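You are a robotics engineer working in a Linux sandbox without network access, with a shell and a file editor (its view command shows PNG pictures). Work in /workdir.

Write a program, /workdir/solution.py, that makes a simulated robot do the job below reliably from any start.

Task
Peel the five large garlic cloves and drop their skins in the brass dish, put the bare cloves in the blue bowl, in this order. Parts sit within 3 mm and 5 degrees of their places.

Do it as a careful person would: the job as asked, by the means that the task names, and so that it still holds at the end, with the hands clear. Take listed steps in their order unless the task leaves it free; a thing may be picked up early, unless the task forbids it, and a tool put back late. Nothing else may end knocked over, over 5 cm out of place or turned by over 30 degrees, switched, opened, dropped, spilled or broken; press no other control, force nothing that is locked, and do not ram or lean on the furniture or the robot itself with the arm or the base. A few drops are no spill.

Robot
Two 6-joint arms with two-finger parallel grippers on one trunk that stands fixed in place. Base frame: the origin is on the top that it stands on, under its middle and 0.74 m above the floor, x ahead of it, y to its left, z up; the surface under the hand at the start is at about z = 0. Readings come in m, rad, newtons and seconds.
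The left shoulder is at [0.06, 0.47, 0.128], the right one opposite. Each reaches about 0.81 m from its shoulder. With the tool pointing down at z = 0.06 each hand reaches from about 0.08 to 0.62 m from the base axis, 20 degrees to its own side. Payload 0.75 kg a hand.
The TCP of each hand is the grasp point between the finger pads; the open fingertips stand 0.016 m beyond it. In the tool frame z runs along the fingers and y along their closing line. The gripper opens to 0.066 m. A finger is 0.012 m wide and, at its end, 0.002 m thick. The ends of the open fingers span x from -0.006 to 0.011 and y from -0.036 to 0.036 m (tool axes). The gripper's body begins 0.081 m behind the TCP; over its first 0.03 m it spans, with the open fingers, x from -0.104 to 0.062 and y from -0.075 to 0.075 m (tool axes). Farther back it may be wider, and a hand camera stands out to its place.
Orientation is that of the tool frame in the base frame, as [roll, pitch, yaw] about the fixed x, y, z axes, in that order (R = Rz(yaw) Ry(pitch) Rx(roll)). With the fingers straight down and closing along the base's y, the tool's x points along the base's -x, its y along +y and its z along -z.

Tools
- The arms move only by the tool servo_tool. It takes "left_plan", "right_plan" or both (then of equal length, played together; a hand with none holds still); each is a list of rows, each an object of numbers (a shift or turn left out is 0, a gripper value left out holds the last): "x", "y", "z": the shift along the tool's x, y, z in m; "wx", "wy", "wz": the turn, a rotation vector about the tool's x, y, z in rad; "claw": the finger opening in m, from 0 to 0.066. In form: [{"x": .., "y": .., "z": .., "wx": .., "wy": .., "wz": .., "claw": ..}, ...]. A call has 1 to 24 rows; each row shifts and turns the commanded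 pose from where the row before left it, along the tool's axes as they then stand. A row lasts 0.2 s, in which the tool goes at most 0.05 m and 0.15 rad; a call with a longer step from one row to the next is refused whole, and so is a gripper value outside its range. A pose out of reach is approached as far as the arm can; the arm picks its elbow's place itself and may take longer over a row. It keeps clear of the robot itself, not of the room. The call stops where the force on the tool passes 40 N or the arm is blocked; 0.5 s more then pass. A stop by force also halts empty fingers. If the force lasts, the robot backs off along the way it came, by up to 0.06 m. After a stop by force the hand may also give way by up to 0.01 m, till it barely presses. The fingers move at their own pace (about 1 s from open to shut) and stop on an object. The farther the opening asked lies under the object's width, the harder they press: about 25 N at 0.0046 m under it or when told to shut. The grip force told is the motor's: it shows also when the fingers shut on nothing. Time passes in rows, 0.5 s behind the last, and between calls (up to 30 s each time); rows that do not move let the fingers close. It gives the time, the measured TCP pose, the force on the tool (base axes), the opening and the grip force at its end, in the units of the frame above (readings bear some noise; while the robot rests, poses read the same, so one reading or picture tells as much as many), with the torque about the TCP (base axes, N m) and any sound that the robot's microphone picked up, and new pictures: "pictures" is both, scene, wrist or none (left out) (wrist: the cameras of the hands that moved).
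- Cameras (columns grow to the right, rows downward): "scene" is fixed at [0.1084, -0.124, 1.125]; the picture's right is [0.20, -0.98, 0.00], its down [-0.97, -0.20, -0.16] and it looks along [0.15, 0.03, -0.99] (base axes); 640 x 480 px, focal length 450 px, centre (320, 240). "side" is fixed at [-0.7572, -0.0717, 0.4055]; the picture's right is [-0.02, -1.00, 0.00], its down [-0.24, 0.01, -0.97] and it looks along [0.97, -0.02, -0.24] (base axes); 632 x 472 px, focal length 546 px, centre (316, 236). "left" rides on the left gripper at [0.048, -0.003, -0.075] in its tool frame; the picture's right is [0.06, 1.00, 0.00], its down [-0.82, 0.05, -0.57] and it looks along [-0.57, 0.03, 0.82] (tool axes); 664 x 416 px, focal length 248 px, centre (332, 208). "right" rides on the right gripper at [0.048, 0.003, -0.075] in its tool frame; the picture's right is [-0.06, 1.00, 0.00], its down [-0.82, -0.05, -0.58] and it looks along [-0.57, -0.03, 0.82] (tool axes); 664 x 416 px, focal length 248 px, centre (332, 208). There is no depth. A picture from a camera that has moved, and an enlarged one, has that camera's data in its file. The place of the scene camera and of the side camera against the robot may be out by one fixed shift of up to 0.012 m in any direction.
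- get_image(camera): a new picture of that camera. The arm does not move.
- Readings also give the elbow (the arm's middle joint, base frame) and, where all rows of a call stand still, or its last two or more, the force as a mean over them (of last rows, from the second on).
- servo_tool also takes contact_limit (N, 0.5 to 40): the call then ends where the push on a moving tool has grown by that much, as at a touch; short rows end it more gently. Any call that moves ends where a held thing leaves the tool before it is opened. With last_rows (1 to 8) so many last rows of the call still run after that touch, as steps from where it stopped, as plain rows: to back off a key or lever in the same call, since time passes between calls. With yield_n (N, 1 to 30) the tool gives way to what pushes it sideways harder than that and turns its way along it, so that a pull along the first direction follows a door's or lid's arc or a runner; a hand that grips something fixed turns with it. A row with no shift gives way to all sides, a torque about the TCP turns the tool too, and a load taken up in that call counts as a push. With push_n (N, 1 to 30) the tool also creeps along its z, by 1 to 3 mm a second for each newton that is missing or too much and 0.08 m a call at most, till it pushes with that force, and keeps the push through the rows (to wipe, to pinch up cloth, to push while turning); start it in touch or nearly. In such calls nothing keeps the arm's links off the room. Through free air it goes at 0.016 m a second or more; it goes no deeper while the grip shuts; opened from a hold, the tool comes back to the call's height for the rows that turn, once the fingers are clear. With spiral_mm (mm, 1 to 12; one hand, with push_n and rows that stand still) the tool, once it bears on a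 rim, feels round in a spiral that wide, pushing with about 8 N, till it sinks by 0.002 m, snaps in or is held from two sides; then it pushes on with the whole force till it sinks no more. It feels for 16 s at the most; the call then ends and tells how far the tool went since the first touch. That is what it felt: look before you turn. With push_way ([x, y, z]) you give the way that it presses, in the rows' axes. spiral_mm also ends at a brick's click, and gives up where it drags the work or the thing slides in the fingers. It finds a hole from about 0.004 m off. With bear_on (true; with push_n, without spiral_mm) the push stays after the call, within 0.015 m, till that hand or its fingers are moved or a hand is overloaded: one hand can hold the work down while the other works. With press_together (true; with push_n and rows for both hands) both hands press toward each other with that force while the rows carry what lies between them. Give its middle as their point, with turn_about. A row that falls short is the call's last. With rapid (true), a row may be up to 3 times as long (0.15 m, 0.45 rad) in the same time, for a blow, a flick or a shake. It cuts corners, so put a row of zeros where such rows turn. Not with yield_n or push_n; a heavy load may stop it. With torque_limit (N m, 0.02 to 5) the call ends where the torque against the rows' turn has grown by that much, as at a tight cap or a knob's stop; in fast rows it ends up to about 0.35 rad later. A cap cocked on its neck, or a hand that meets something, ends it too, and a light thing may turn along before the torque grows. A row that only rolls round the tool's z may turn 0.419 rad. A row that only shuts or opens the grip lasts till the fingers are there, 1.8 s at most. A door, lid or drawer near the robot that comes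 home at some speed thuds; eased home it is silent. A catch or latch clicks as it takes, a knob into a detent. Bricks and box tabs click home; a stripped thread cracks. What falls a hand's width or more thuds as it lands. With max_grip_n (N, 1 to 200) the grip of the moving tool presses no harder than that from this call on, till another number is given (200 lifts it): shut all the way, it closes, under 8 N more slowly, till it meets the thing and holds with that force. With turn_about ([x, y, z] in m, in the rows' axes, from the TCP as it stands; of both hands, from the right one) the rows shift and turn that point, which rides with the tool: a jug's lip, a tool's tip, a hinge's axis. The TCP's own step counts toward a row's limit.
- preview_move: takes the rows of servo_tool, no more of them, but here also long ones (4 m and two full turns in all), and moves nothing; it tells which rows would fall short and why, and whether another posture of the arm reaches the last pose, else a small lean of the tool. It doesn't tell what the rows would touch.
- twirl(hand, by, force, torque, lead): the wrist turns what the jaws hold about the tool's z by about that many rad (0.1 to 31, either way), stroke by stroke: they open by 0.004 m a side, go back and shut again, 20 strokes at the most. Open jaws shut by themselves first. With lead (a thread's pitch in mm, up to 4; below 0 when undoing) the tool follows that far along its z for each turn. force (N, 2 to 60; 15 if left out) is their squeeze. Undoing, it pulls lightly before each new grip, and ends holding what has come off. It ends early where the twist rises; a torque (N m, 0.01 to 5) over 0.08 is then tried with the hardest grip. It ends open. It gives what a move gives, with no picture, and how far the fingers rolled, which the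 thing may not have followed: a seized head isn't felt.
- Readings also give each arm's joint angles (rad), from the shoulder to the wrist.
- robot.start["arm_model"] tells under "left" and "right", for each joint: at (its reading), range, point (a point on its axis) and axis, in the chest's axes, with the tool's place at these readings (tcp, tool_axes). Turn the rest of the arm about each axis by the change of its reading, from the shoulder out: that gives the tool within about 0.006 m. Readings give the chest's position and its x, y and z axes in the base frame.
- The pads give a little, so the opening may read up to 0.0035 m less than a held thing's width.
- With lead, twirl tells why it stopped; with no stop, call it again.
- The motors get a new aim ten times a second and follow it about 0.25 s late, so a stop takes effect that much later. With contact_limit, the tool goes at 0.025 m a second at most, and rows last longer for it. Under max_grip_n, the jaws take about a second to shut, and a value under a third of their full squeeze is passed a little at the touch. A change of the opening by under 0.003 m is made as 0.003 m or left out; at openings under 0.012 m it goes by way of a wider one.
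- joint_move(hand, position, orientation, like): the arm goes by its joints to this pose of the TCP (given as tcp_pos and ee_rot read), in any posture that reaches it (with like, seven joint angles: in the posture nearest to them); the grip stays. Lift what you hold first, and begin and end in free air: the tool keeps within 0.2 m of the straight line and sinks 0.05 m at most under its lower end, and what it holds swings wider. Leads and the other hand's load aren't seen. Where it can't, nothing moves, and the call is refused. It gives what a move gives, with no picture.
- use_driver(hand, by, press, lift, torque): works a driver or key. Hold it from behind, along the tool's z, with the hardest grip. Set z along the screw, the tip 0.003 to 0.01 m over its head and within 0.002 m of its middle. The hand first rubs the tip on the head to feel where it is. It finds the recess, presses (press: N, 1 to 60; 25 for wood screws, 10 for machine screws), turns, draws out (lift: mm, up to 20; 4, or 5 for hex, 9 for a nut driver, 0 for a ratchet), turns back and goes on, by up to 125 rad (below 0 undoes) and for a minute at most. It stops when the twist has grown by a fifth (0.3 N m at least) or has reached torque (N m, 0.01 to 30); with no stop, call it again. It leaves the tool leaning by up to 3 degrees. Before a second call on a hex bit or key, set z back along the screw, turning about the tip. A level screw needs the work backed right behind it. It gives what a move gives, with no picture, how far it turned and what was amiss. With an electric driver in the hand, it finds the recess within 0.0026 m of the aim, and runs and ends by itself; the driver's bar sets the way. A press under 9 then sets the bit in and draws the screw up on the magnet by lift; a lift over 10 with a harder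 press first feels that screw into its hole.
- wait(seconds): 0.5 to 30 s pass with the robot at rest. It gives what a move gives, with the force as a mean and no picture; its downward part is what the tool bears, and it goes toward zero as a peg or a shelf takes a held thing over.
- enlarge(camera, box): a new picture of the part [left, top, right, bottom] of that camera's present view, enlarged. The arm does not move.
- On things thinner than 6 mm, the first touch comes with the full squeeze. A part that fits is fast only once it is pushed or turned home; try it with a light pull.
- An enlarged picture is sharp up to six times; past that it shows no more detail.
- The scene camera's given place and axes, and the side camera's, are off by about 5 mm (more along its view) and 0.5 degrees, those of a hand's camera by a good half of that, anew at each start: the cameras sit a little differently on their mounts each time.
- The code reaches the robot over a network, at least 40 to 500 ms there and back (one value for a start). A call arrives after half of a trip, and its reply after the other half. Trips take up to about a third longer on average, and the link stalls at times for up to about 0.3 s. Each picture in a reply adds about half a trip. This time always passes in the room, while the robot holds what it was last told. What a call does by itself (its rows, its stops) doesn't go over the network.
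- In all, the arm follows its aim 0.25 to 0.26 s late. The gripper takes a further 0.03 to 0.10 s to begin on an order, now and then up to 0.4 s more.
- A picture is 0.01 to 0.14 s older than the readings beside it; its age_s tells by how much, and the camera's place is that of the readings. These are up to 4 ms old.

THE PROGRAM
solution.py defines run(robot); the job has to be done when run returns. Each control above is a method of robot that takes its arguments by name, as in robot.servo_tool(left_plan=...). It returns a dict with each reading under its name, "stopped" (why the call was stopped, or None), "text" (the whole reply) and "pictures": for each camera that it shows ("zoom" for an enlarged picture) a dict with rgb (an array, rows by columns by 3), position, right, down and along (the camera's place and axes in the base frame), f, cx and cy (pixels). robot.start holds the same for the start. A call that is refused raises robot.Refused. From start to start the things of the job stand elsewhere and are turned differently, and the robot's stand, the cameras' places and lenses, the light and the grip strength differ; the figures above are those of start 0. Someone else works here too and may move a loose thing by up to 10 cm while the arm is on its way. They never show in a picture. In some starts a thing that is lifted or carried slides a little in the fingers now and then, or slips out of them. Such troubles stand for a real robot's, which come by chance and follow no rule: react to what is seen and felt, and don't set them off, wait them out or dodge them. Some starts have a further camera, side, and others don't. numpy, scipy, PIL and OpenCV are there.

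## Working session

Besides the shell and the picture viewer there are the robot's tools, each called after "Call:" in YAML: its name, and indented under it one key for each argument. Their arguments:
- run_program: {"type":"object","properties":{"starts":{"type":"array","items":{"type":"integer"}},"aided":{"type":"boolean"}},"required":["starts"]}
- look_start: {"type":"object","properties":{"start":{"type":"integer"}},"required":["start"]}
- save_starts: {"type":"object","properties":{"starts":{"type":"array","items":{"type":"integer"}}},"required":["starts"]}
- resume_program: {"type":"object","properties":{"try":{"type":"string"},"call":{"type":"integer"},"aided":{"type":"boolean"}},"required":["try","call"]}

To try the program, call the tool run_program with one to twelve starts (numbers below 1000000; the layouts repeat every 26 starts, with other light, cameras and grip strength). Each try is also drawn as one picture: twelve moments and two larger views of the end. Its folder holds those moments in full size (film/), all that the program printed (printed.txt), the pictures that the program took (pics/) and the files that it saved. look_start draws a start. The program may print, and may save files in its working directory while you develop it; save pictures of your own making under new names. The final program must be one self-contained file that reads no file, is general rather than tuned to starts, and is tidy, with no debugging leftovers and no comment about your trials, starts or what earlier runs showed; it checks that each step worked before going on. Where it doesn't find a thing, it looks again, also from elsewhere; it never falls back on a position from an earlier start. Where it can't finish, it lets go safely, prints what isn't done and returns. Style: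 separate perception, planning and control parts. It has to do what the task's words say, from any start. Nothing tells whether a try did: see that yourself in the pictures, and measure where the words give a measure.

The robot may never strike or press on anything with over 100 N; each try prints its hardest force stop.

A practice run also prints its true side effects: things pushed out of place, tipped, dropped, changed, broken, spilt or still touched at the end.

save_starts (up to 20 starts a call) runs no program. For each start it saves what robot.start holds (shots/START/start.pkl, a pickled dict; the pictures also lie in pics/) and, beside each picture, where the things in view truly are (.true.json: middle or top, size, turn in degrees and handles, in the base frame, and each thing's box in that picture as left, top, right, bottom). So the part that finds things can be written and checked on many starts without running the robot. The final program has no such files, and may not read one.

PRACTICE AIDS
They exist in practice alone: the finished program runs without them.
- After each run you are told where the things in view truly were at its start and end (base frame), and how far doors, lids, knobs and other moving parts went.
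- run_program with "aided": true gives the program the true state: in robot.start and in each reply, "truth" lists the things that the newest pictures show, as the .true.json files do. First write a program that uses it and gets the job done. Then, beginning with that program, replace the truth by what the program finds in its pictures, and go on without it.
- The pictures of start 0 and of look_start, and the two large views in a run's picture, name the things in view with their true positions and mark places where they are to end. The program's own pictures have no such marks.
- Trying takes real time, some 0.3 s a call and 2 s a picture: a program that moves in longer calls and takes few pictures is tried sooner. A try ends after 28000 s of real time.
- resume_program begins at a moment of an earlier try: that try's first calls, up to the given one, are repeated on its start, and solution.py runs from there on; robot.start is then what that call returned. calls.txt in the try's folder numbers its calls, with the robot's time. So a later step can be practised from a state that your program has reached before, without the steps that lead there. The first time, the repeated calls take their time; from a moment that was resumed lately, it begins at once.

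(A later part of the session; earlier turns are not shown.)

```bash
cd /workdir && cat src/d_plan.py src/e_arm.py
```

```text
# ======================================================================================
# Planning
# ======================================================================================

TRAVEL_Z = 0.12                     # the fingertips and what they hold clear every rim
LEANS = np.radians([0, 12, 24, 36])
PEEL_LEAN = np.radians(35)
PEEL_POSE = Pose(np.array([0.40, 0.03, TRAVEL_Z]), tool_axes(-np.pi / 2, PEEL_LEAN))
PAD = np.array([0.003, 0.0, 0.009])     # where the pads bear, in the tool frame
PAD_EDGE = 0.0102                       # the pads' edge there, along the tool's x
ROOT_GRIP = 0.0115                      # that edge's station on a clove, just short of the skin
TAIL_GRIP = 0.041
HAND_DISCS = np.array([[-0.105, 0.0, -0.11], [-0.06, 0.0, -0.11], [0.0, -0.045, -0.09], [0.0, 0.045, -0.09],
                       [0.035, 0.0, -0.09]])       # with a radius of 0.03 they cover the gripper's body


def rolled(pose, angle):
    return Pose(pose.p, pose.R @ turn([0, 0, angle]))


def path_between(a, b, step, more_roll=0.0):
    """Poses on the straight way from a to b, one for each row, with some more roll about the tool's z."""
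    axis = np.cross(a.R[:, 2], b.R[:, 2])
    swing = axis * np.arctan2(np.linalg.norm(axis), a.R[:, 2] @ b.R[:, 2]) / (np.linalg.norm(axis) + 1e-12)
    roll = turn_of((turn(swing) @ a.R).T @ b.R)[2] + more_roll
    count = int(np.ceil(max(np.linalg.norm(b.p - a.p) / step, np.hypot(np.linalg.norm(swing), roll) / 0.14, 1e-3)))
    shares = np.arange(1, count + 1) / count
    return [rolled(Pose(a.p + t * (b.p - a.p), turn(t * swing) @ a.R), t * roll) for t in shares]


class Reach:
    """What one arm can do, from the model that the robot gives."""

    def __init__(self, start, hand):
        model = start["arm_model"][hand]
        self.moving = [k for k, (low, high) in enumerate(model["range"]) if high > low]
        chest = Pose(np.array(start["chest position"]), np.array(start["chest axes"], float).T)
        self.zero = np.array(model["at"])[self.moving]
        self.range = np.array(model["range"])[self.moving]
        self.points = chest.place(model["point"])[self.moving]
        self.axes = np.array([unit(chest.R @ model["axis"][k]) for k in self.moving])
        self.tool = chest @ Pose(np.array(model["tcp"]), Rotation.from_matrix(np.array(model["tool_axes"]).T).as_matrix())
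        self.shoulder = self.points[0]
        self.side = np.sign(self.shoulder[1])
        self.posts = ((self.shoulder, 0.07), (chest.p, 0.03))       # parts of the robot, with their radii
        self.gate = np.array([0.36, 0.28 * self.side, TRAVEL_Z])    # here the hand has room to spin
        self.rest = at_height(self.shoulder + [0.30, 0.0, 0.0], 0.2)

    def forward(self, joints):
        """The tool's pose and its Jacobian."""
        link, points, axes = Pose(np.zeros(3), np.eye(3)), [], []
        for R, point, axis in zip(turn(self.axes * (joints - self.zero)[:, None]), self.points, self.axes):
            points.append(link.place(point))
            axes.append(link.R @ axis)
            link = link @ Pose(point - R @ point, R)
        tool = link @ self.tool
        return tool, np.hstack([np.cross(axes, tool.p - np.array(points)), axes]).T

    def follow(self, joints, poses):
        """For each pose, how far it is rolled beyond the last joint's range; None if one is out of reach."""
        overrolls = []
        for pose in poses:
            for _ in range(15):
                tool, jacobian = self.forward(joints)
                error = np.r_[pose.p - tool.p, turn_of(pose.R @ tool.R.T)]
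                if np.linalg.norm(error) < 1e-3:
                    break
                joints = joints + jacobian.T @ np.linalg.solve(jacobian @ jacobian.T + 1e-5 * np.eye(6), error)
            excess = joints - np.clip(joints, self.range[:, 0] + 0.05, self.range[:, 1] - 0.05)
            if np.linalg.norm(error) > 1e-3 or np.abs(excess[:-1]).max() > 0.03:
                return None
            overrolls.append(np.sign(self.axes[-1] @ self.tool.R[:, 2]) * excess[-1])
        return overrolls

    def route(self, joints, start, target, step, spin):
        """The path to a pose, rolling the way round that the wrist allows, and no farther than it allows."""
        options = []
        for more in (0, 2 * np.pi, -2 * np.pi) if spin else (0,):
            path = path_between(start, target, step, more)
            overrolls = self.follow(joints, path)
            if overrolls is None:
                return None
            options.append((abs(overrolls[-1]), [rolled(pose, -over) for pose, over in zip(path, overrolls)]))
            if options[-1][0] < 0.06:
                break
        return min(options, key=lambda option: option[0])[1]

    def has_room(self, pose):
        """Whether the gripper stays clear of the robot's posts and of what is behind the counter."""
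        discs = pose.place(HAND_DISCS)
        return discs[:, 0].max() + 0.03 < COUNTER[1, 0] and all(
            apart(disc, post) > radius + 0.03 for disc in discs for post, radius in self.posts)

    def can_work_at(self, pose):
        above = Pose(at_height(pose.p, TRAVEL_Z) + 0.03 * self.outward(pose.p), pose.R)
        path = path_between(self.tool, above, 0.08) + [pose.shifted(0.02 * self.outward(pose.p))]
        return self.has_room(pose) and self.follow(self.zero, path) is not None

    def outward(self, point):
        return heading(azimuth_of(point - self.shoulder))

    def twist(self, pose):
        """How far the hand is turned from the middle of its range, where its camera side faces the shoulder."""
        return wrapped(azimuth_of(pose.R[:, 0]) - azimuth_of(self.shoulder - pose.p))

    def upright(self, point, twist):
        return Pose(point, tool_axes(azimuth_of(self.shoulder - point) + twist))

    def leaning(self, point, azimuth, lean):
        """Tool axes with the fingers down, then tilted away from the shoulder to reach farther."""
        return turn(lean * np.cross(-UP, self.outward(point))) @ tool_axes(azimuth)


def fingertips(pose, gap):
    return pose.place([[x, y, TIP_Z] for x in (TIP_NEAR, TIP_FAR) for y in (-gap / 2, gap / 2)])


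@dataclass(frozen=True)
class Grasp:
    """How a lying piece is taken: by which arm, facing its tail or its root end, and how far leaning."""
    reach: Reach
    flipped: bool
    lean: float
    opening = 0.034

    def by_root(self, piece):
        """Whether this is the grip for peeling."""
        return piece.kind is WHOLE and self.reach.side > 0 and not self.flipped and self.lean == 0

    def pose(self, piece):
        R = self.reach.leaning(piece.belly, piece.azimuth + np.pi * self.flipped, self.lean)
        if self.by_root(piece):
            p = piece.at(ROOT_GRIP) - R @ [PAD_EDGE, 0.0, PAD[2]]
        else:
            p = piece.at(0.018 if piece.kind is SKIN else 0.013) - R @ PAD
        floor = piece.belly[2] - BELLY_HEIGHT
        return Pose(p + UP * max(0.0, floor + 0.001 - fingertips(Pose(p, R), self.opening)[:, 2].min()), R)


def grasps_for(piece, left, right):
    """The ways to take a piece, the best first."""
    owner = right if piece.kind is SKIN else left

    def cost(grasp):
        twist = abs(grasp.reach.twist(grasp.pose(piece)))
        return grasp.lean + 0.3 * (grasp.reach is not owner) + 0.02 * twist - grasp.by_root(piece)

    ways = [Grasp(reach, flipped, lean) for reach in (left, right) for flipped in (False, True) for lean in LEANS]
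    return (grasp for grasp in sorted(ways, key=cost) if grasp.reach.can_work_at(grasp.pose(piece)))


def pinch_pose(clove, back):
    """The right hand's pose with its fingertips at the tail of a held clove, or `back` short of it."""
    R = tool_axes(azimuth_of(-clove.axis), PEEL_LEAN)
    return Pose(clove.at(TAIL_GRIP) - R @ [0.0055 - 0.25 * back, 0.0, TIP_Z + back], R)


def release_poses(reach, twist_now, held, middle, room, obstacles, drop):
    """Poses for letting go of a held piece over the freest parts of a round place, the best first."""
    spots = level_grid(middle[:2] - room, middle[:2] + room, 0.005, middle[2]).reshape(-1, 3)
    near = KDTree(np.vstack([obstacles[:, :2], [[9.0, 9.0]]]))
    options = []
    for lean in LEANS:
        for twist in np.radians(np.arange(-150, 151, 30)):
            R = reach.leaning(middle, azimuth_of(reach.shoulder - middle) + twist, lean)
            hand = Pose(-R @ held.belly, R)
            outline = np.vstack([held.carried(hand).points[::7], fingertips(hand, 0.03)])
            laid = (spots[:, None] + outline)[..., :2]
            space = np.minimum(near.query(laid)[0], room - np.linalg.norm(laid - middle[:2], axis=2)).min(1)
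            pose = hand.shifted(spots[space.argmax()] + UP * (drop - outline[:, 2].min()))
            options.append((0.01 * abs(twist - twist_now) - 10 * min(space.max(), 0.02), pose))
        yield from (pose for _, pose in sorted(options, key=lambda option: option[0]) if reach.can_work_at(pose))
        options.clear()


@dataclass
class Scene:
    """Where the vessels stand and what lies about."""
    places: dict
    pieces: list

    def add_strays(self, pieces, doubt):
        """Notes the pieces that lie on the counter, unless, within `doubt`, they may be known or in the dish."""
        known = [(old.belly, 0.015) for old in self.pieces]
        known += [(middle, DISH.radius) for vessel, middle in self.places.items() if vessel is DISH]
        self.pieces += [new for new in pieces if self.holder(new) is None
                        and all(apart(new.belly, middle) > radius + doubt for middle, radius in known)]

    def holder(self, piece):
        return next((vessel for vessel, middle in self.places.items()
                     if apart(piece.belly, middle) < vessel.radius - 0.004), None)

    def count(self, kind, vessel):
        return sum(piece.kind is kind and self.holder(piece) is vessel for piece in self.pieces)

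    @property
    def missing(self):
        """How many cloves and skins are not accounted for."""
        return sum(max(0, CLOVES - sum(piece.kind is not other for piece in self.pieces)) for other in (BARE, SKIN))

    def to_do(self):
        """The pieces that need work in each of the task's two steps."""
        return ([piece for piece in self.pieces
                 if piece.kind is WHOLE or piece.kind is SKIN and self.holder(piece) is not DISH],
                [piece for piece in self.pieces if piece.kind is BARE and self.holder(piece) is not BOWL])

    def obstacles(self, vessel):
        """Points to keep away from when putting something into this vessel, or onto the counter."""
        rim = np.array([heading(angle) for angle in np.arange(0, 2 * np.pi, 0.1)])
        return np.vstack([piece.points[::3] for piece in self.pieces] + [
            middle + (other.radius + 0.3 * other.rim) * share * rim
            for other, middle in self.places.items() if other is not vessel for share in (1.0, 0.7, 0.4)])


# ======================================================================================
# Control
# ======================================================================================

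class Overhead:
    """The fixed camera above the counter."""

    def __init__(self, robot):
        self.robot = robot
        self.last = View.of(robot.start["pictures"]["scene"])

    def look(self):
        self.last = View.of(self.robot.get_image(camera="scene")["pictures"]["scene"], self.last.tint)
        return self.last

    def look_around(self, middle, reach):
        square = middle + reach * np.array([heading(k * np.pi / 4) for k in range(8)])
        reply = self.robot.enlarge(camera="scene", box=self.last.box_around(square, 0))
        return View.of(reply["pictures"]["zoom"], self.last.tint)


class Arm:
    """One arm with its gripper and camera. It keeps track of the pose that it has commanded."""

    def __init__(self, robot, hand):
        self.robot, self.hand = robot, hand
        self.reach = Reach(robot.start, hand)
        self.reading = robot.start
        self.command = self.pose
        first = View.of(robot.start["pictures"][hand])
        self.lens = replace(first, pose=self.pose.inverse() @ first.pose)
        self.held = None            # the piece between the fingers, in the tool frame
        self.grip_gap = 0.0         # the opening at which they shut on it
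        self.sag = 0.0              # how much higher than its true height the hand read at the last grip

    @property
    def pose(self):
        return Pose(np.array(self.reading[self.hand + "_tcp_pos"], float),
                    Rotation.from_euler("xyz", self.reading[self.hand + "_ee_rot"]).as_matrix())

    @property
    def gap(self):
        return self.reading[self.hand + "_finger_gap"]

    @property
    def joints(self):
        return np.array(self.reading[self.hand + "_joint angles"])[self.reach.moving]

    def holds(self):
        """Whether the hand still has a piece, by a fresh reading of the fingers."""
        if self.held is not None:
            self.pause()
            if self.gap < self.grip_gap - 0.008:
                self.held = None
        return self.held is not None

    def play(self, poses, claw=None, **options):
        """Sends the poses as rows, and checks that the hand came along."""
        rows, last = [], self.command
        for pose in poses:
            for part in path_between(last, pose, 0.045):
                step, last = last.inverse() @ part, part
                rows.append(dict(zip(("x", "y", "z", "wx", "wy", "wz"), map(float, np.r_[step.p, turn_of(step.R)]))))
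        if claw is not None:
            rows[0]["claw"] = float(claw)
        for first in range(0, len(rows), 24):
            try:
                self.reading = self.robot.servo_tool(**{self.hand + "_plan": rows[first:first + 24]}, **options)
            except self.robot.Refused as refusal:
                self.command = self.pose
                raise Trouble(f"a move of the {self.hand} hand was refused: {refusal}")
            if self.reading["stopped"]:
                self.command = self.pose
                if "left the tool" in self.reading["stopped"]:
                    self.held = None
                raise Trouble(f"the {self.hand} hand stopped: {self.reading['stopped']}")
        lag = self.pose.inverse() @ last
        if np.linalg.norm(lag.p) > 0.035 or np.linalg.norm(turn_of(lag.R)) > 0.15:
            self.command = self.pose
            raise Trouble(f"the {self.hand} hand did not get where it was sent")
        self.command = last

    def pause(self):
        self.play([self.command] * 3)

    def move(self, target, step=0.04, spin=False, **options):
        path = self.reach.route(self.joints, self.command, target, step, spin)
        if path is None:
            raise Trouble(f"a pose is out of the {self.hand} arm's reach")
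        self.play(path + path[-1:], **options)

    def rise(self):
        if self.pose.p[2] < TRAVEL_Z - 0.015:
            self.move(Pose(at_height(self.command.p, TRAVEL_Z + 0.008), self.command.R), step=0.02)

    def travel(self, target, shun=(), **options):
        """Goes high to a pose, through the gate if the straight way is tight or leads over a shunned disc."""
        self.rise()
        path = self.reach.route(self.joints, self.command, target, 0.04, spin=True)
        if path and all(self.reach.has_room(pose) and all(apart(pose.p, middle) > radius for middle, radius in shun)
                        for pose in path[:-1]):
            return self.play(path + path[-1:], **options)
        self.move(self.reach.upright(self.reach.gate, self.reach.twist(self.command)))
        self.move(self.reach.upright(self.reach.gate, self.reach.twist(target)), spin=True)
        self.move(target, **options)

    def park(self):
        if np.linalg.norm(self.command.p - self.reach.rest) > 0.03:
            self.travel(self.reach.upright(self.reach.rest, np.clip(self.reach.twist(self.command), -2.5, 2.5)))

    def allowed(self, target):
        """A near pose with its roll cut to what the wrist can do from here."""
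        path = self.reach.route(self.joints, self.command, target, 0.08, spin=False)
        return path[-1] if path else target

    def is_at(self, target, within):
        return np.all(np.abs((self.pose.inverse() @ target).p) < within)

    def settle(self, target, within):
        """Brings the reading to the target, `within` along each of the tool's axes, against sag and friction."""
        target, unanswered = self.allowed(target), 0.0
        for _ in range(8):
            before = self.pose
            near, lack = self.is_at(target, within), target.p - before.p
            if near and np.linalg.norm(turn_of(target.R @ before.R.T)) < 0.04:
                return
            shift = lack * max(1.0, 0.0015 / np.linalg.norm(lack)) if unanswered and not near else lack
            if unanswered > 0.014 or np.linalg.norm(self.command.p + shift - target.p) > 0.028:
                return
            self.move(Pose(self.command.p + shift, target.R @ before.R.T @ self.command.R), step=0.012)
            stuck = (self.pose.p - before.p) @ lack < 0.25 * lack @ lack
            unanswered = unanswered + np.linalg.norm(shift) if stuck else 0.0

    def grip(self, force):
        self.play([self.command] * 3, claw=0.0, max_grip_n=force)
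        self.grip_gap = self.gap

    def open(self, gap):
        self.play([self.command] * 3, claw=gap)
        self.held = None

    def look(self, points=None, margin=0):
        """A picture of the hand's camera in the base frame, enlarged around the points if given."""
        whole = replace(self.lens, pose=self.pose @ self.lens.pose)
        if points is None:
            picture = self.robot.get_image(camera=self.hand)["pictures"][self.hand]
        else:
            picture = self.robot.enlarge(camera=self.hand, box=whole.box_around(points, margin))["pictures"]["zoom"]
        return replace(View.of(picture, whole.tint), pose=whole.pose)

    def see(self, expected, slack, turn_doubt):
        """A close look at a piece; None if it is not about where it is expected."""
        margin = 6 + slack * self.lens.f / np.linalg.norm(expected.belly - self.pose.place(self.lens.pose.p))
        return measure(self.look(expected.points, margin), expected, slack, turn_doubt)

    def calibrate(self):
        """Finds where the camera truly sits on the hand. Tells whether the fingertips were made out."""
        view = self.look(self.pose.place(fingertip_edges(self.gap)[0]), margin=28)
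        mount, found = fit_mount(replace(view, pose=self.lens.pose), self.gap)
        if found:
            self.lens = replace(self.lens, pose=mount)
        return found
```

```bash
cd /workdir && cat src/f_job.py dev.py; ls runs/015_start19
```

```text
# ======================================================================================
# The job
# ======================================================================================

LYING_DOUBT = (0.3, 0.1, 0.3)       # how far a piece may be turned about its axes from what is expected
HELD_DOUBT = (0.15, 0.25, 0.15)
GRIP_FORCE = {WHOLE: 12, BARE: 10, SKIN: 6}
LOOKOUTS = ((0.42, 0.10, 0.0), (0.52, 0.30, 0.0), (0.22, 0.16, 0.0),       # x, y and twist of the left hand;
            (0.22, 0.30, -2.3), (0.28, 0.45, 0.0))                          # the right one mirrors them
MOST_ROUNDS, MOST_FAILURES = 45, 5


class Job:
    def __init__(self, robot):
        self.overhead = Overhead(robot)
        self.left, self.right = Arm(robot, "left"), Arm(robot, "right")
        self.scene = Scene({}, [])
        self.failures = []              # where the pieces lay that could not be taken
        self.worth_searching = True
        self.peeling = True             # the task's first step is not done yet

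    # ---- looking ----

    def calibrate(self, arm):
        for twist in (0.0, 1.2, -1.2):
            if arm.calibrate():
                return
            arm.travel(arm.reach.upright(at_height(arm.reach.gate, 0.2), twist))

    def search_views(self):
        """Pictures of the whole counter by the hands' cameras."""
        for arm in (self.left, self.right):
            for x, y, twist in LOOKOUTS:
                arm.travel(arm.reach.upright(np.array([x, y * arm.reach.side, 0.24]), twist * arm.reach.side))
                yield arm.look()
            arm.park()

    def find_vessels(self):
        view = self.overhead.look()
        places = {vessel: find_vessel(view, vessel) for vessel in (PLATE, BOWL, DISH)}
        if any(middle is None for middle in places.values()):
            for view in self.search_views():
                places = {vessel: find_vessel(view, vessel) if middle is None else middle
                          for vessel, middle in places.items()}
        return {vessel: middle for vessel, middle in places.items() if middle is not None}

    def survey(self):
        """Looks into the vessels, and over the whole counter if that does not account for everything."""
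        scene = Scene(self.find_vessels(), [])
        for vessel, middle in scene.places.items():
            found = find_pieces(self.overhead.look_around(middle, vessel.radius + 0.035))
            scene.pieces += [piece for piece in found if scene.holder(piece) is vessel]
        for tile in level_grid((0.11, -0.42), (0.6, 0.5), 0.28, 0.0).reshape(-1, 3):
            if scene.missing and self.overhead.last.shows(tile + np.outer((-0.1, 0.1), (1, 0, 0))).any():
                scene.add_strays(find_pieces(self.overhead.look_around(tile, 0.23), floor=0.0), doubt=0.003)
        if scene.missing and self.worth_searching:
            known = len(scene.pieces)
            for view in self.search_views():
                near = [piece for piece in find_pieces(view, floor=0.0) if apart(piece.belly, view.pose.p) < 0.3]
                scene.add_strays(near, doubt=0.04)
                if not scene.missing:
                    break
            self.clear_hands()
            self.worth_searching = len(scene.pieces) > known
        self.scene = scene

    def shunned(self, arm):
        """The vessels that the piece in this hand must not fall into, as discs."""
        wrong = {WHOLE: (BOWL, DISH), SKIN: (BOWL,), BARE: (BOWL, DISH) if self.peeling else (DISH,)}[arm.held.kind]
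        return [(middle, vessel.radius + 0.03) for vessel, middle in self.scene.places.items() if vessel in wrong]

    # ---- taking a piece ----

    def failures_at(self, piece):
        return sum(apart(piece.belly, place) < 0.012 for place in self.failures)

    def approach(self, arm, piece, grasp):
        """Hovers over a piece, and follows it if it lies elsewhere. Gives it as the hand's camera sees it."""
        for _ in range(4):
            pose = grasp.pose(piece)
            hover = Pose(at_height(pose.p + 0.025 * pose.R[:, 0], TRAVEL_Z), pose.R)
            arm.travel(hover, claw=grasp.opening)
            alike = [seen for seen in find_pieces(arm.look(piece.points, 130)) if seen.kind is piece.kind
                     and apart(seen.belly, piece.belly) < 0.05]
            if not alike:
                raise Trouble(f"the {piece.kind.name} is not where it was seen")
            piece = min(alike, key=lambda seen: apart(seen.belly, piece.belly) - 0.01 * seen.axis @ piece.axis)
            pose = grasp.pose(piece)
            if abs(turn_of(arm.allowed(pose).R.T @ pose.R)[2]) < 0.16 and (pose.R[:, 0] @ hover.R[:, 0]) > 0.9:
                return piece
            if not arm.reach.can_work_at(pose):
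                break
        raise Trouble(f"the hand can't line up with the {piece.kind.name}")

    def pick(self, piece):
        """Takes a lying piece. Tells whether it is held by its root end, ready for peeling."""
        grasps = list(islice(grasps_for(piece, self.left.reach, self.right.reach), 1 + self.failures_at(piece) // 2))
        if not grasps:
            raise Trouble(f"the {piece.kind.name} is out of reach")
        grasp = grasps[-1]
        arm = self.left if grasp.reach is self.left.reach else self.right
        holder = self.scene.holder(piece)
        others = [other for other in self.scene.pieces if other is not piece]
        piece = self.approach(arm, piece, grasp)

        def see(slack):
            seen = arm.see(Piece.resting(piece.kind, piece.belly, piece.azimuth, piece.standing), slack, LYING_DOUBT)
            if seen is None:
                raise Trouble(f"the {piece.kind.name} was lost from sight")
            return seen

        tolerance = np.array([0.001 if grasp.by_root(piece) else 0.002, 0.002, 0.0015])
        piece = see(0.005)
        for height, within in ((0.03, 0.004), (0.004, 0.002)):
            arm.settle(grasp.pose(piece).shifted(height * UP), within)
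            piece = see(0.005)
        for _ in range(3):
            arm.settle(grasp.pose(piece), 0.7 * tolerance)
            piece = see(0.004)
            if arm.is_at(grasp.pose(piece), tolerance):
                break
        if not arm.is_at(grasp.pose(piece), tolerance + 0.0025):
            raise Trouble(f"the fingers can't get around the {piece.kind.name}")
        arm.grip(GRIP_FORCE[piece.kind])
        arm.held = piece.carried(arm.pose.inverse())
        arm.sag = piece.belly[2] - BELLY_HEIGHT - (holder.floor if holder else 0.0)
        if not 0.008 < arm.gap < 0.024:
            arm.open(grasp.opening)
            raise Trouble(f"the fingers missed the {piece.kind.name}")
        self.scene.pieces = others
        arm.rise()
        return grasp.by_root(piece)

    # ---- peeling ----

    def pinch_tail(self, clove):
        """Shuts the right hand on the tail of the held clove. Gives the clove as that hand sees it."""
        right = self.right

        def see(slack):
            seen = right.see(clove, slack, (0.15, 0.1, 0.12))
            if seen is None:
                raise Trouble("the right hand does not see the held clove")
            return seen

        if np.linalg.norm(right.pose.p - PEEL_POSE.p) > 0.15:
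            right.travel(pinch_pose(clove, 0.08).shifted([0.0, -0.08, 0.0]), claw=0.025)
        right.move(pinch_pose(clove, 0.08), claw=0.025)
        clove = see(0.045)
        right.settle(pinch_pose(clove, 0.02), 0.005)
        clove = see(0.008)
        tolerance = np.array([0.003, 0.0015, 0.003])
        for _ in range(3):
            right.settle(pinch_pose(clove, 0.0), 0.75 * tolerance)
            clove = see(0.004)
            if right.is_at(pinch_pose(clove, 0.0), tolerance):
                break
        right.grip(200)
        return clove

    def peel(self):
        """Holds the clove up with the left hand and draws its skin off with the right one."""
        left, right = self.left, self.right
        left.travel(PEEL_POSE, self.shunned(left))
        for _ in range(3):
            clove = left.see(left.held.carried(left.pose), 0.012, HELD_DOUBT)
            if clove is None:
                raise Trouble("the clove is not in the left hand as it should be")
            left.held = clove.carried(left.pose.inverse())
            clove = self.pinch_tail(clove)
            skin = Piece(SKIN, right.pose.inverse() @ clove.pose)
            try:
                right.move(right.command.shifted(0.018 * clove.axis), step=0.002)
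                right.move(right.command.shifted(0.032 * clove.axis), step=0.008)
            except Trouble as trouble:
                print(trouble)
            if not left.holds():
                right.held = replace(skin, kind=WHOLE)
                raise Trouble("the clove came out of the left hand")
            bare = left.see(replace(left.held, kind=BARE).carried(left.pose), 0.005, HELD_DOUBT)
            if bare is not None:
                left.held, right.held = bare.carried(left.pose.inverse()), skin
                return
            right.open(0.025)
        raise Trouble("the skin did not come off")

    # ---- putting a piece down ----

    def hover_over(self, arm, vessel, release_pose):
        """Carries the held piece over a vessel. Gives the vessel's middle as the hand's camera sees it."""
        middle = self.scene.places.get(vessel)
        for _ in range(4):
            if middle is None:
                arm.park()
                self.scene.places.update(self.find_vessels())
                middle = self.scene.places.get(vessel)
                continue
            pose = release_pose(middle)
            arm.travel(Pose(at_height((pose.p + middle) / 2, 0.13 + 0.5 * vessel.rim), pose.R), self.shunned(arm))
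            expected, middle = middle, find_vessel(arm.look(), vessel)
            if middle is not None and apart(middle, expected) < 0.04:
                return middle
        raise Trouble(f"the {vessel.name} was not found")

    def put(self, arm, vessel):
        """Lets go of the held piece low in a vessel, or with None on the counter within the other arm's reach."""
        if vessel is None:
            seen = middle = np.array([0.42, -0.09 * arm.reach.side, 0.0])
            room = 0.08
        else:
            seen, room = self.scene.places.get(vessel), vessel.room
        drop = 0.018 if vessel in (BOWL, DISH) else 0.003

        def release_pose(middle):
            obstacles = self.scene.obstacles(vessel) + (0 if seen is None else middle - seen)
            pose = next(release_poses(arm.reach, arm.reach.twist(arm.pose), arm.held, middle + arm.sag * UP,
                                      room, obstacles, drop), None)
            if pose is None:
                raise Trouble(f"the {arm.hand} hand can't reach the place for the {arm.held.kind.name}")
            return pose

        if vessel is not None:
            middle = self.hover_over(arm, vessel, release_pose)
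        pose = release_pose(middle)
        arm.travel(Pose(at_height(pose.p, TRAVEL_Z), pose.R), self.shunned(arm))
        arm.settle(pose.shifted(0.012 * UP), 0.006)
        arm.settle(pose, 0.002)
        arm.open(min(arm.gap + 0.014, 0.034))
        arm.rise()

    def clear_hands(self):
        """Brings what each hand holds to its next place, and parks the hands."""
        places = {self.right: {SKIN: DISH}, self.left: {WHOLE: PLATE, BARE: PLATE if self.peeling else BOWL}}
        for arm in places:
            for tries_left in (2, 1, 0):
                try:
                    if arm.holds():
                        self.put(arm, places[arm].get(arm.held.kind) if tries_left else None)
                except Trouble as trouble:
                    print(f"Could not put a piece down: {trouble}")
            arm.park()

    # ---- the whole job ----

    def next_piece(self):
        """What to work on, in the task's order; None if nothing is left that can be done."""
        first, second = ([piece for piece in step if self.failures_at(piece) < MOST_FAILURES]
                         for step in self.scene.to_do())
        self.peeling = bool(first)
        return min(first or second, key=lambda piece: (self.failures_at(piece), piece.kind is WHOLE), default=None)

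    def work(self):
        for arm in (self.left, self.right):
            self.calibrate(arm)
        for _ in range(MOST_ROUNDS):
            piece = None
            try:
                self.clear_hands()
                self.survey()
                piece = self.next_piece()
                if piece is None:
                    return
                if self.pick(piece):
                    self.peel()
            except Trouble as trouble:
                print(f"Trying again: {trouble}")
                self.worth_searching = True
                if piece is not None:
                    self.failures.append(piece.belly)

    def let_go(self):
        """Leaves the hands empty and clear, whatever has happened."""
        for arm in (self.right, self.left):
            for step in (lambda: arm.holds() and self.put(arm, None), lambda: arm.open(0.066), arm.park):
                with suppress(Trouble):
                    step()

    def report(self):
        for piece in sum(self.scene.to_do(), []):
            print(f"Not done: one {piece.kind.name} is left near {np.round(piece.belly[:2], 2)}.")
        for kind, vessel in ((SKIN, DISH), (BARE, BOWL)):
            count = self.scene.count(kind, vessel)
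            print(f"{'Done' if count >= CLOVES else 'Not confirmed'}: {count} of {CLOVES} {kind.name}s "
                  f"are made out in the {vessel.name}.")


def run(robot):
    job = Job(robot)
    try:
        job.work()
    finally:
        job.let_go()
    job.report()


# ---- development harness ----
import pickle as _pk, time as _time, sys as _sys
np.set_printoptions(precision=4,suppress=True,linewidth=200)
def mm(v): return np.round(np.asarray(v)*1e3,1).tolist()
def deg(v): return np.round(np.degrees(v),1).tolist()
_N=[0]; _T=[0.0]; _CALL=[0]; _LOG=open('log.txt','w'); _T0=_time.time()
def log(*a): _LOG.write(f'[{_CALL[0]} {_T[0]:.0f}s] '+' '.join(map(str,a))+'\n'); _LOG.flush()
_print=print
def print(*a): log('PRINT',*a); _print(f'[{_CALL[0]}]',*[str(x)[:170] for x in a])
def snap(view,tag,pieces=(),edge=None,circle=None,keep=None):
    im=np.ascontiguousarray(view.rgb.copy())
    for p in pieces:
        for part in p.kind.parts: cv2.polylines(im,[cv2.convexHull(np.clip((view.project(p.pose.place(part))-.5)*16,-1e5,1e5).astype(np.int32))],True,{WHOLE:(0,255,255),BARE:(0,255,0),SKIN:(255,0,0)}[p.kind],1,cv2.LINE_AA,4)
    if edge is not None:
        for q in edge: cv2.circle(im,(int(q[0]),int(q[1])),1,(255,255,0),-1)
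    _N[0]+=1; name=f'd{_CALL[0]:04d}_{tag}'
    cv2.imwrite(name+'.jpg',im[...,::-1],[cv2.IMWRITE_JPEG_QUALITY,80])
    _pk.dump((view.pose.p,view.pose.R,view.f,view.centre,view.tint,keep,cv2.imencode('.png',view.rgb)[1]),open(name+'.pkl','wb'))
_measure=measure
def measure(view,expected,slack,td):
    measure.dbg=None; r=_measure(view,expected,slack,td); d=measure.dbg; k=expected.kind.name[0]
    keep=(k,expected.pose.p,expected.pose.R,slack,td)
    if d is None: log('measure',k,'NONE'); snap(view,'mNONE',[expected],keep=keep)
    else:
        log('measure',k,'ok' if r else 'REJECT','mis',mm(d[2]),'cov',round(d[3],2),'moved',mm(d[0].place(BELLY)-expected.belly),deg(turn_of(expected.pose.R.T@d[0].R)))
        snap(view,'m' if r else 'mREJ',[Piece(expected.kind,d[0])],d[1],keep=keep)
    return r
_fp=find_pieces
def find_pieces(view,floor=PLATE.floor):
    find_pieces.dbg=[]; P=_fp(view,floor); log('pieces',[(p.kind.name[0],np.round(p.belly[:2]*1e3).astype(int).tolist(),'up' if p.standing else round(np.degrees(p.azimuth)),float(m)) for p,m in zip(P,find_pieces.dbg)]); snap(view,'p',P,keep=floor); return P
_fv=find_vessel
def find_vessel(view,vessel):
    r=_fv(view,vessel); d=find_vessel.dbg; log('vessel',vessel.name,None if r is None else mm(r[:2]),np.round(100*d[0]).astype(int),np.round(100*d[1]).astype(int))
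    if view.pose.p[2]<0.7: snap(view,'v',edge=None if r is None else view.project(np.array([at_height(r,vessel.rim)+vessel.radius*heading(a) for a in np.arange(0,6.3,0.05)])),keep=vessel.material)
    return r
def _wrap(cls,name):
    f=getattr(cls,name)
    def g(self,*a,**k):
        log('>>',name,*[getattr(x,'hand',None) or getattr(x,'name',None) or (x.kind.name+str(mm(x.belly)) if isinstance(x,Piece) else '') for x in a]); return f(self,*a,**k)
    setattr(cls,name,g)
for _n in ('survey','pick','peel','put','search_views','let_go'): _wrap(Job,_n)
_settle=Arm.settle
def _s(self,target,within):
    c=_CALL[0]; _settle(self,target,within); log('  settle',self.hand[0],_CALL[0]-c,'calls, off',mm((self.pose.inverse()@target).p),deg(turn_of(self.pose.R.T@target.R)),'lag',mm(self.pose.p-self.command.p),'F',self.reading[self.hand+'_force'])
Arm.settle=_s
_grip=Arm.grip
def _g(self,force): _grip(self,force); log('  grip',self.hand[0],self.gap,self.reading[self.hand+'_grip_force'],'at',mm(self.pose.p),'q',np.round(self.joints,2).tolist())
Arm.grip=_g
class _Robot:
    def __init__(s,r): s.r=r; s.start=r.start; s.Refused=r.Refused; s.tr=open('trace.txt','w')
    def __getattr__(s,n):
        def f(**k):
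            _CALL[0]+=1; r=getattr(s.r,n)(**k); _T[0]=r.get('time',_T[0])
            if n=='servo_tool':
                h='left' if 'left_plan' in k else 'right'
                s.tr.write(f"{_CALL[0]} {_T[0]} {h} rows {len(k[h+'_plan'])} {mm(r[h+'_tcp_pos'])} F {r[h+'_force']} gap {r[h+'_finger_gap']} {r[h+'_grip_force']} q {np.round(r[h+'_joint angles'],2).tolist()}\n"); s.tr.flush()
                extra=[l for l in r['text'].split('\n') if l and not l.startswith(('time','left_','right_','chest','truth'))]
                if extra or r['stopped']: log('TEXT',r['stopped'],str(extra)[:400])
            if r.get('truth') and n in('enlarge','get_image'):
                s.tr.write(f"{_CALL[0]} truth "+str([(t['name'][6:11],np.round(np.array(t['centre'])*1e3).astype(int).tolist(),t['yaw'],t['tilt']) for t in r['truth']])+'\n')
            return r
        return f
_run=run
def run(robot):
    _run(_Robot(robot)); _print('calls',_CALL[0],'real',round(_time.time()-_T0))
calls.txt
d0001_side.jpg
d0001_side.pkl
d0002_side.jpg
d0002_side.pkl
d0004_w.jpg
d0004_w.pkl
d0006_w.jpg
d0006_w.pkl
d0008_w.jpg
d0008_w.pkl
d0010_w.jpg
d0010_w.pkl
film
film.png
log.txt
pics
printed.txt
solution.py
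trace.txt
```

```bash
cd /workdir && python mont.py 2 1 runs/015_start19/d0001_side.jpg runs/015_start19/d0002_side.jpg runs/015_start19/d0004_w.jpg runs/015_start19/d0006_w.jpg runs/015_start19/d0008_w.jpg runs/015_start19/d0010_w.jpg; cat runs/015_start19/printed.txt | head -30; cat lib.py ed.py mkexp.py lg.sh lr.sh t9.py
```

```text
import glob,os
for _f in ('a_head','b_shapes','c_vision','d_plan','e_arm','f_job'): exec(compile(open(f'/workdir/src/{_f}.py').read(),_f,'exec'))
import pickle,json
from dl import sheet,zooms
np.set_printoptions(precision=3,suppress=True,linewidth=170)
def mm(v): return np.round(np.asarray(v)*1e3,1).tolist()
def truth(n):
    T={}
    for f in glob.glob(f'/workdir/shots/{n}/pics/*.true.json'):
        for t in json.load(open(f))['things']:
            T.setdefault(t['name'],[])
            if t['centre'] not in [u['centre'] for u in T[t['name']]]: T[t['name']].append(t)
    return T
def draw(v,pieces):
    im=np.ascontiguousarray(v.rgb.copy())
    for p in pieces:
        for part in p.kind.parts: cv2.polylines(im,[cv2.convexHull(((v.project(p.pose.place(part))-.5)*16).astype(np.int32))],True,{WHOLE:(0,255,255),BARE:(0,255,0),SKIN:(255,0,0)}[p.kind],1,cv2.LINE_AA,4)
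    return im
from PIL import Image
def load(run,call):
    f=sorted(glob.glob(f'/workdir/runs/{run}/d{call:04d}_*.pkl'))[0]; p,R,fo,c,tint,keep,*png=pickle.load(open(f,'rb'))
    if png: rgb=cv2.imdecode(png[0],1)
    else:
        ref=cv2.imread(f[:-4]+'.jpg')[::4,::4].astype(float); best=None
        for g in glob.glob(f'/workdir/runs/{run}/pics/*.png'):
            im=cv2.imread(g)
            if im[::4,::4].shape!=ref.shape: continue
            e=np.abs(im[::4,::4]-ref).mean()
            if best is None or e<best[0]: best=(e,im)
        rgb=best[1][...,::-1]
    return View(np.ascontiguousarray(rgb),Pose(p,R),fo,c,tint),keep
def sub(f,a,b):
    s=open(f).read(); assert s.count(a)==1,(f,a,s.count(a))
    open(f,'w').write(s.replace(a,b))
A,B,C,D,E,F=['/workdir/src/'+x+'.py' for x in('a_head','b_shapes','c_vision','d_plan','e_arm','f_job')]
# usage: mkexp.py RUN body.py  -> solution.py that rebuilds the Job in a resumed try
import sys,base64,zlib
from lib import *
def pic(f):
    j=json.load(open(f[:-4]+'.json')); j['rgb']=np.array(Image.open(f).convert('RGB')); return j
run=sys.argv[1]; n=int(run.split('start')[1]); s=pickle.load(open(f'shots/{n}/start.pkl','rb'))
class R: start=s
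cal={}
for h,k in(('left',1),('right',2)):
    a=Arm(R,h); v=View.of(pic(f'runs/{run}/pics/00{k}_zoom.png'),a.lens.tint); m,ok=fit_mount(replace(v,pose=a.lens.pose),a.gap); cal[h]=(m.p,m.R)
blob=base64.b64encode(zlib.compress(pickle.dumps((s,cal)))).decode()
src=''.join(open(f'src/{f}.py').read() for f in('a_head','b_shapes','c_vision','d_plan','e_arm','f_job'))+open('dev.py').read()
src+=f'''
import base64,zlib
_S,_CAL=_pk.loads(zlib.decompress(base64.b64decode("{blob}")))
def run(robot):
    r=_Robot(robot); r.start=_S; job=Job(r); now=robot.wait(seconds=0.5)
    for a in(job.left,job.right):
        a.reading=now; a.command=a.pose; a.lens=replace(a.lens,pose=Pose(*_CAL[a.hand]))
    body(job,r)
'''+open(sys.argv[2]).read()
open('solution.py','w').write(src)
#!/bin/sh
grep -v "TEXT None \[\"[a-z]* joints allow a turn about the tool's z of: [^\"]*\"\]$" /workdir/runs/$1/log.txt | sed "s/\"[a-z]* joints allow a turn about the tool's z of: [^\"]*\",\? \?//; s/; the commanded pose is now the measured one//g" | cut -c1-${2:-200}
#!/bin/sh
# lr.sh RUN FROM TO [width]
./lg.sh $1 ${4:-170} | awk -v a=$2 -v b=$3 '{c=substr($1,2)+0} c>=a&&c<=b' | grep -v "vessel .*\[0\.\|vessel .*\[1\." 
from lib import *
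import re,sys
def area(view,middle,vessel,kind):
    cell=0.001; chart,colours=Chart(view,vessel.floor+BELLY_HEIGHT,cell),Colours(view)
    mask=chart.mask(colours.skin if kind is SKIN else colours.flesh)
    mask=grown(grown(grown(mask,1),-2.5),1.5)&(np.hypot(*(chart.points-middle)[...,:2].transpose(2,0,1))<vessel.radius-0.005)
    return mask.sum()
for run in sys.argv[1:]:
    L=open(f'runs/{run}/log.txt').read().split('\n'); T={int(l.split()[0]):eval(l.split('truth ')[1]) for l in open(f'runs/{run}/trace.txt') if ' truth ' in l}
    out={'b':[],'s':[]}
    for i,l in enumerate(L):
        if '>> survey' in l:
            c=int(l[1:].split()[0]); m=[np.r_[eval(re.search(r' (\[[-\d., ]+\])',x)[1]),0]*1e-3 for x in L[i+2:i+4]]
            for k,ves,kind,mid,nm in((3,BOWL,BARE,m[0],'garli'),(4,DISH,SKIN,m[1],'clove')):
                v,_=load(run,c+k); n=sum(t[0]==nm and apart(np.array(t[1])*1e-3,mid)<0.065 and t[1][2]>7 for t in T[c+k]); a=area(v,mid,ves,kind)
                e=(n,int(a/max(n,1)))
                if not out[kind.name[0]] or out[kind.name[0]][-1][0]!=n: out[kind.name[0]].append(e)
    print(run,out)
```

View /workdir/w/a.png

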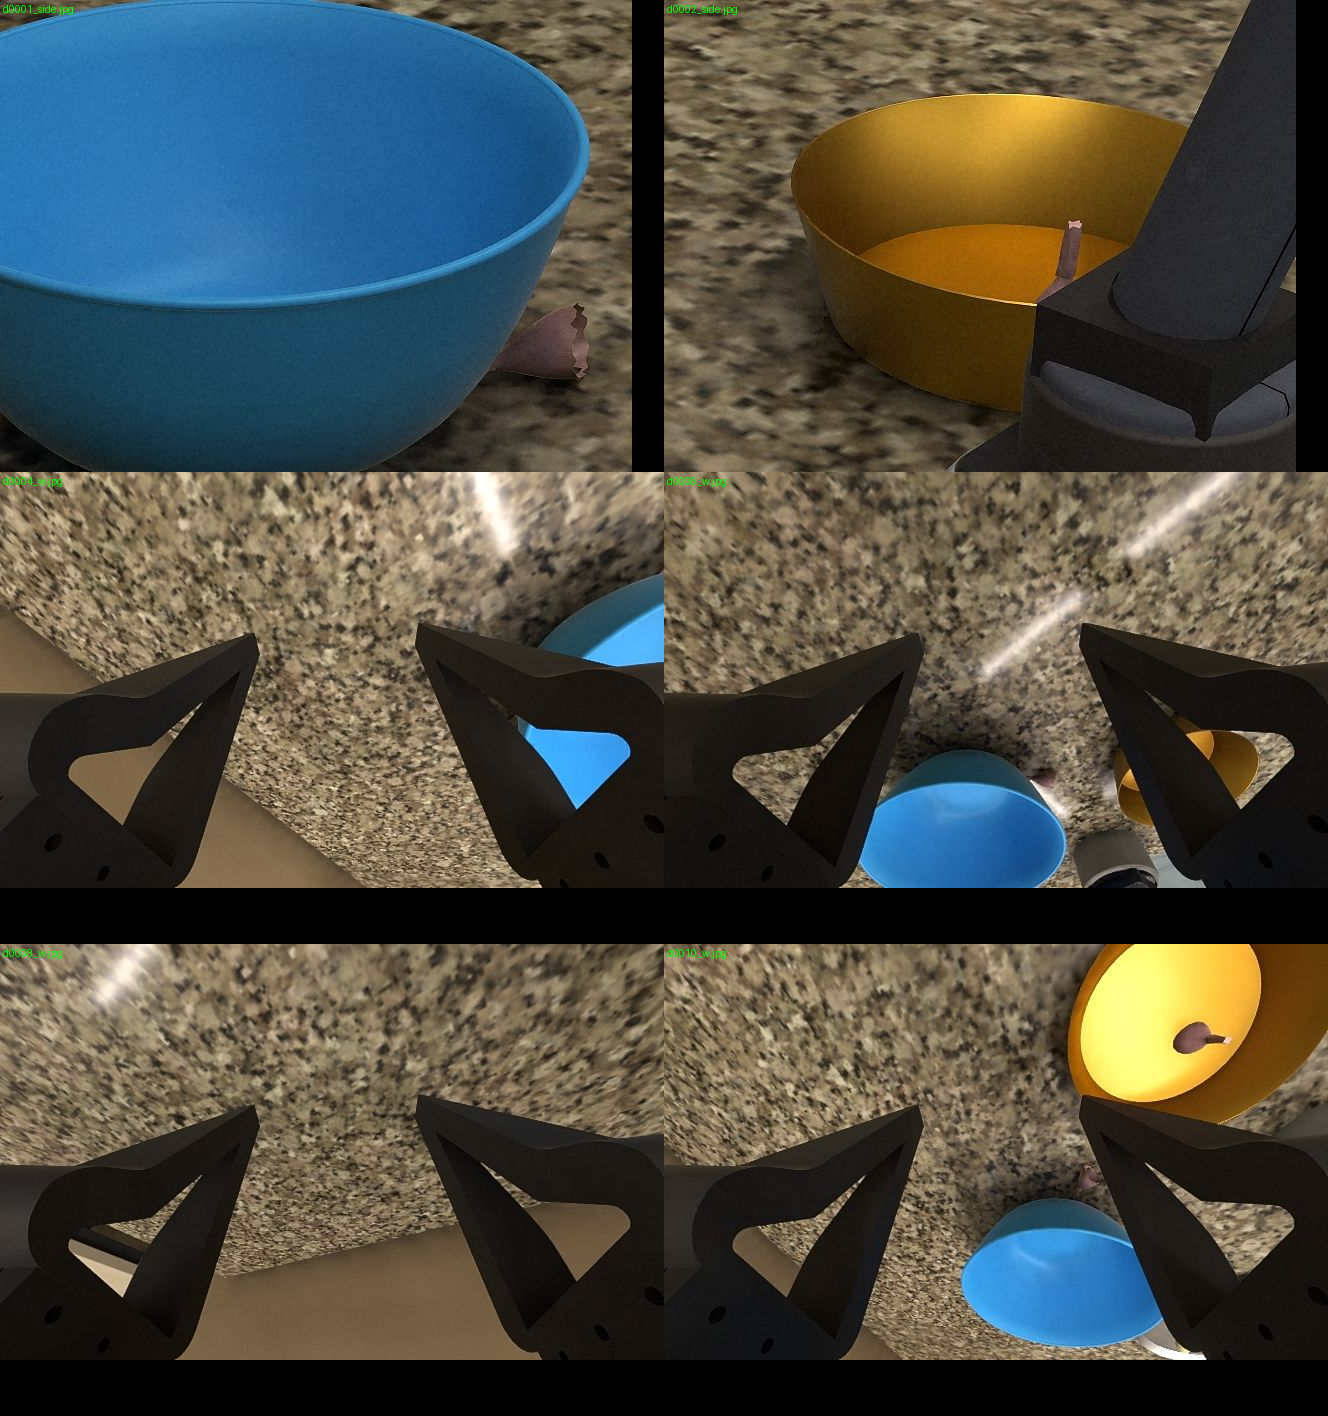

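```bash
cd /workdir && ./lr.sh 012_start19 120 182 150 | head -60; grep -h "PRINT" runs/012_start*/log.txt | cut -c1-170 | head -40
```

```text
[120 166s]   grip l 0.0165 9.8 at [75.7, 227.6, 20.2] q [1.51, -0.09, 2.45, -0.0, 0.79, 2.51]
[121 168s] >> peel
[125 174s] measure u ok mis 0.2 cov 0.97 moved [-0.4, -0.1, 0.3] [-1.4, 2.2, 0.4]
[128 179s] measure u ok mis 0.2 cov 0.96 moved [6.6, 4.3, 39.0] [7.4, 1.1, 1.5]
[129 181s]   settle r 1 calls, off [3.2, -0.4, -1.1] [0.0, 0.2, -0.5] lag [0.3, -3.2, -2.9] F [-5.6, -6.4, -2.0]
[130 181s] measure u ok mis 0.1 cov 0.96 moved [0.8, -1.9, -1.5] [-2.1, -2.1, 0.6]
[136 189s]   settle r 6 calls, off [3.2, 0.9, -3.7] [-0.5, 0.4, -0.3] lag [-0.5, 0.9, -19.7] F [2.9, 2.0, -3.8]
[137 189s] measure u ok mis 0.1 cov 0.95 moved [2.2, -2.4, -1.9] [-1.3, -0.4, -0.5]
[138 191s]   settle r 1 calls, off [-0.3, 0.6, 0.0] [-0.3, 0.2, 0.2] lag [-1.0, 1.1, -19.5] F [4.0, 3.5, -4.1]
[139 191s] measure u ok mis 0.1 cov 0.96 moved [-0.3, 0.6, 0.4] [-1.5, 0.4, 0.1]
[140 193s]   grip r 0.0 25.2 at [409.3, -22.6, 175.6] q [0.76, 0.46, 1.22, 0.51, 1.08, 2.13]
[144 199s] measure b NONE
[146 201s] measure u ok mis 0.1 cov 0.97 moved [-0.0, -0.0, -0.1] [0.0, -0.3, -0.2]
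[148 203s] measure u ok mis 0.2 cov 0.96 moved [7.1, 3.9, 38.4] [7.3, 1.6, 1.6]
[149 205s]   settle r 1 calls, off [2.1, 0.9, 2.1] [0.2, 0.1, -0.3] lag [0.5, -3.7, -4.3] F [-7.9, -6.8, -1.7]
[150 205s] measure u ok mis 0.1 cov 0.96 moved [-0.0, -1.5, -0.6] [3.0, -2.7, 0.7]
[152 208s]   settle r 2 calls, off [-2.2, -0.6, 0.2] [0.1, -0.4, 0.5] lag [1.6, -0.5, 1.8] F [0.8, 1.2, 2.5]
[153 208s] measure u ok mis 0.1 cov 0.96 moved [1.4, -1.6, -2.2] [-4.4, -0.3, -0.2]
[160 216s]   settle r 7 calls, off [0.9, -0.3, -2.0] [0.0, 0.1, -0.2] lag [2.4, -1.6, -16.6] F [2.1, 3.4, -3.1]
[161 216s] measure u ok mis 0.1 cov 0.96 moved [1.2, -0.3, -0.3] [-1.3, 0.6, -0.4]
[162 219s]   grip r 0.0023 33.2 at [407.4, -22.1, 171.6] q [0.76, 0.46, 1.23, 0.51, 1.08, 2.14]
[163 222s] TEXT None ['heard: pop']
[166 225s] measure b ok mis 0.1 cov 0.97 moved [-0.3, -0.0, 0.1] [17.2, -0.7, 0.6]
[167 227s] >> put right brass dish
[168 230s] TEXT stopped in row 10 (right hand): the held thing left the tool ['heard: thud', 'stopped in row 10 (right hand): the held thing left the 
[168 230s] PRINT Could not put a piece down: the right hand stopped: stopped in row 10 (right hand): the held thing left the tool
[170 234s] >> put left plate
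[176 245s]   settle l 1 calls, off [-5.4, 3.4, 4.8] [-0.5, -0.5, 0.2] lag [-0.5, -2.3, 5.0] F [-0.6, -0.6, 3.2]
[177 246s]   settle l 1 calls, off [-0.5, 0.6, 0.6] [-0.1, -0.4, 0.1] lag [-0.1, -2.9, 5.5] F [0.7, -1.3, 3.1]
[180 253s] >> survey
[182 253s] pieces [('u', [47, 306], 90, 0.91), ('u', [16, 253], 158, 0.87), ('u', [109, 234], -60, 0.94), ('b', [106, 287], -105, 0.95), ('b', [71, 20
[168 230s] PRINT Could not put a piece down: the right hand stopped: stopped in row 10 (right hand): the held thing left the tool; the commanded pose is now the measured 
[335 489s] PRINT the right hand stopped: stopped in row 7 (right hand): the held thing left the tool; the commanded pose is now the measured one
[360 518s] PRINT Trying again: the skin did not come off
[632 901s] PRINT Trying again: the left hand stopped: stopped in row 2 (left hand): the force on the tool passed its limit at 44 N (the readings are from after the stop);
[781 1095s] PRINT Not confirmed: 4 of 5 skins are made out in the brass dish.
[781 1095s] PRINT Not confirmed: 4 of 5 bare cloves are made out in the blue bowl.
[90 102s] PRINT the right hand stopped: stopped in row 10 (right hand): the held thing left the tool; the commanded pose is now the measured one
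[125 147s] PRINT Trying again: the hand can't line up with the skin
[327 392s] PRINT Trying again: the skin was lost from sight
[575 670s] PRINT Done: 5 of 5 skins are made out in the brass dish.
[575 670s] PRINT Done: 5 of 5 bare cloves are made out in the blue bowl.
[42 64s] PRINT Trying again: the clove is not in the left hand as it should be
[71 113s] PRINT Trying again: the hand can't line up with the skin
[341 530s] PRINT Trying again: the skin was lost from sight
[399 624s] PRINT Could not put a piece down: the right hand stopped: stopped in row 7 (right hand): the held thing left the tool; the commanded pose is now the measured o
[466 702s] PRINT Trying again: the fingers can't get around the bare clove
[650 948s] PRINT Not confirmed: 4 of 5 skins are made out in the brass dish.
[650 948s] PRINT Not confirmed: 3 of 5 bare cloves are made out in the blue bowl.
[50 69s] PRINT the right hand stopped: stopped in row 4 (right hand): the held thing left the tool; the commanded pose is now the measured one
[73 97s] PRINT Trying again: the skin did not come off
[112 168s] PRINT the right hand stopped: stopped in row 7 (right hand): the held thing left the tool; the commanded pose is now the measured one
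[146 211s] PRINT Trying again: the skin did not come off
[331 475s] PRINT the right hand stopped: stopped in row 10 (right hand): the held thing left the tool; the commanded pose is now the measured one
[371 533s] PRINT Trying again: the skin was lost from sight
[411 586s] PRINT the right hand stopped: stopped in row 10 (right hand): the held thing left the tool; the commanded pose is now the measured one
[447 631s] PRINT Trying again: the skin did not come off
[572 805s] PRINT the right hand stopped: stopped in row 6 (right hand): the held thing left the tool; the commanded pose is now the measured one
[590 828s] PRINT Trying again: the skin did not come off
[703 981s] PRINT Trying again: the right hand stopped: stopped in row 3 (right hand): the held thing left the tool; the commanded pose is now the measured one
[723 1003s] PRINT Trying again: the skin was lost from sight
[774 1071s] PRINT Trying again: the fingers missed the skin
[788 1085s] PRINT Trying again: the hand can't line up with the skin
[801 1098s] PRINT Trying again: the hand can't line up with the skin
[822 1132s] PRINT Trying again: the hand can't line up with the skin
[841 1157s] PRINT Trying again: the hand can't line up with the skin
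[860 1183s] PRINT Trying again: the hand can't line up with the skin
[1084 1486s] PRINT Not done: one skin is left near [ 0.41 -0.05].
[1084 1486s] PRINT Not confirmed: 4 of 5 skins are made out in the brass dish.
[1084 1486s] PRINT Not confirmed: 4 of 5 bare cloves are made out in the blue bowl.
```

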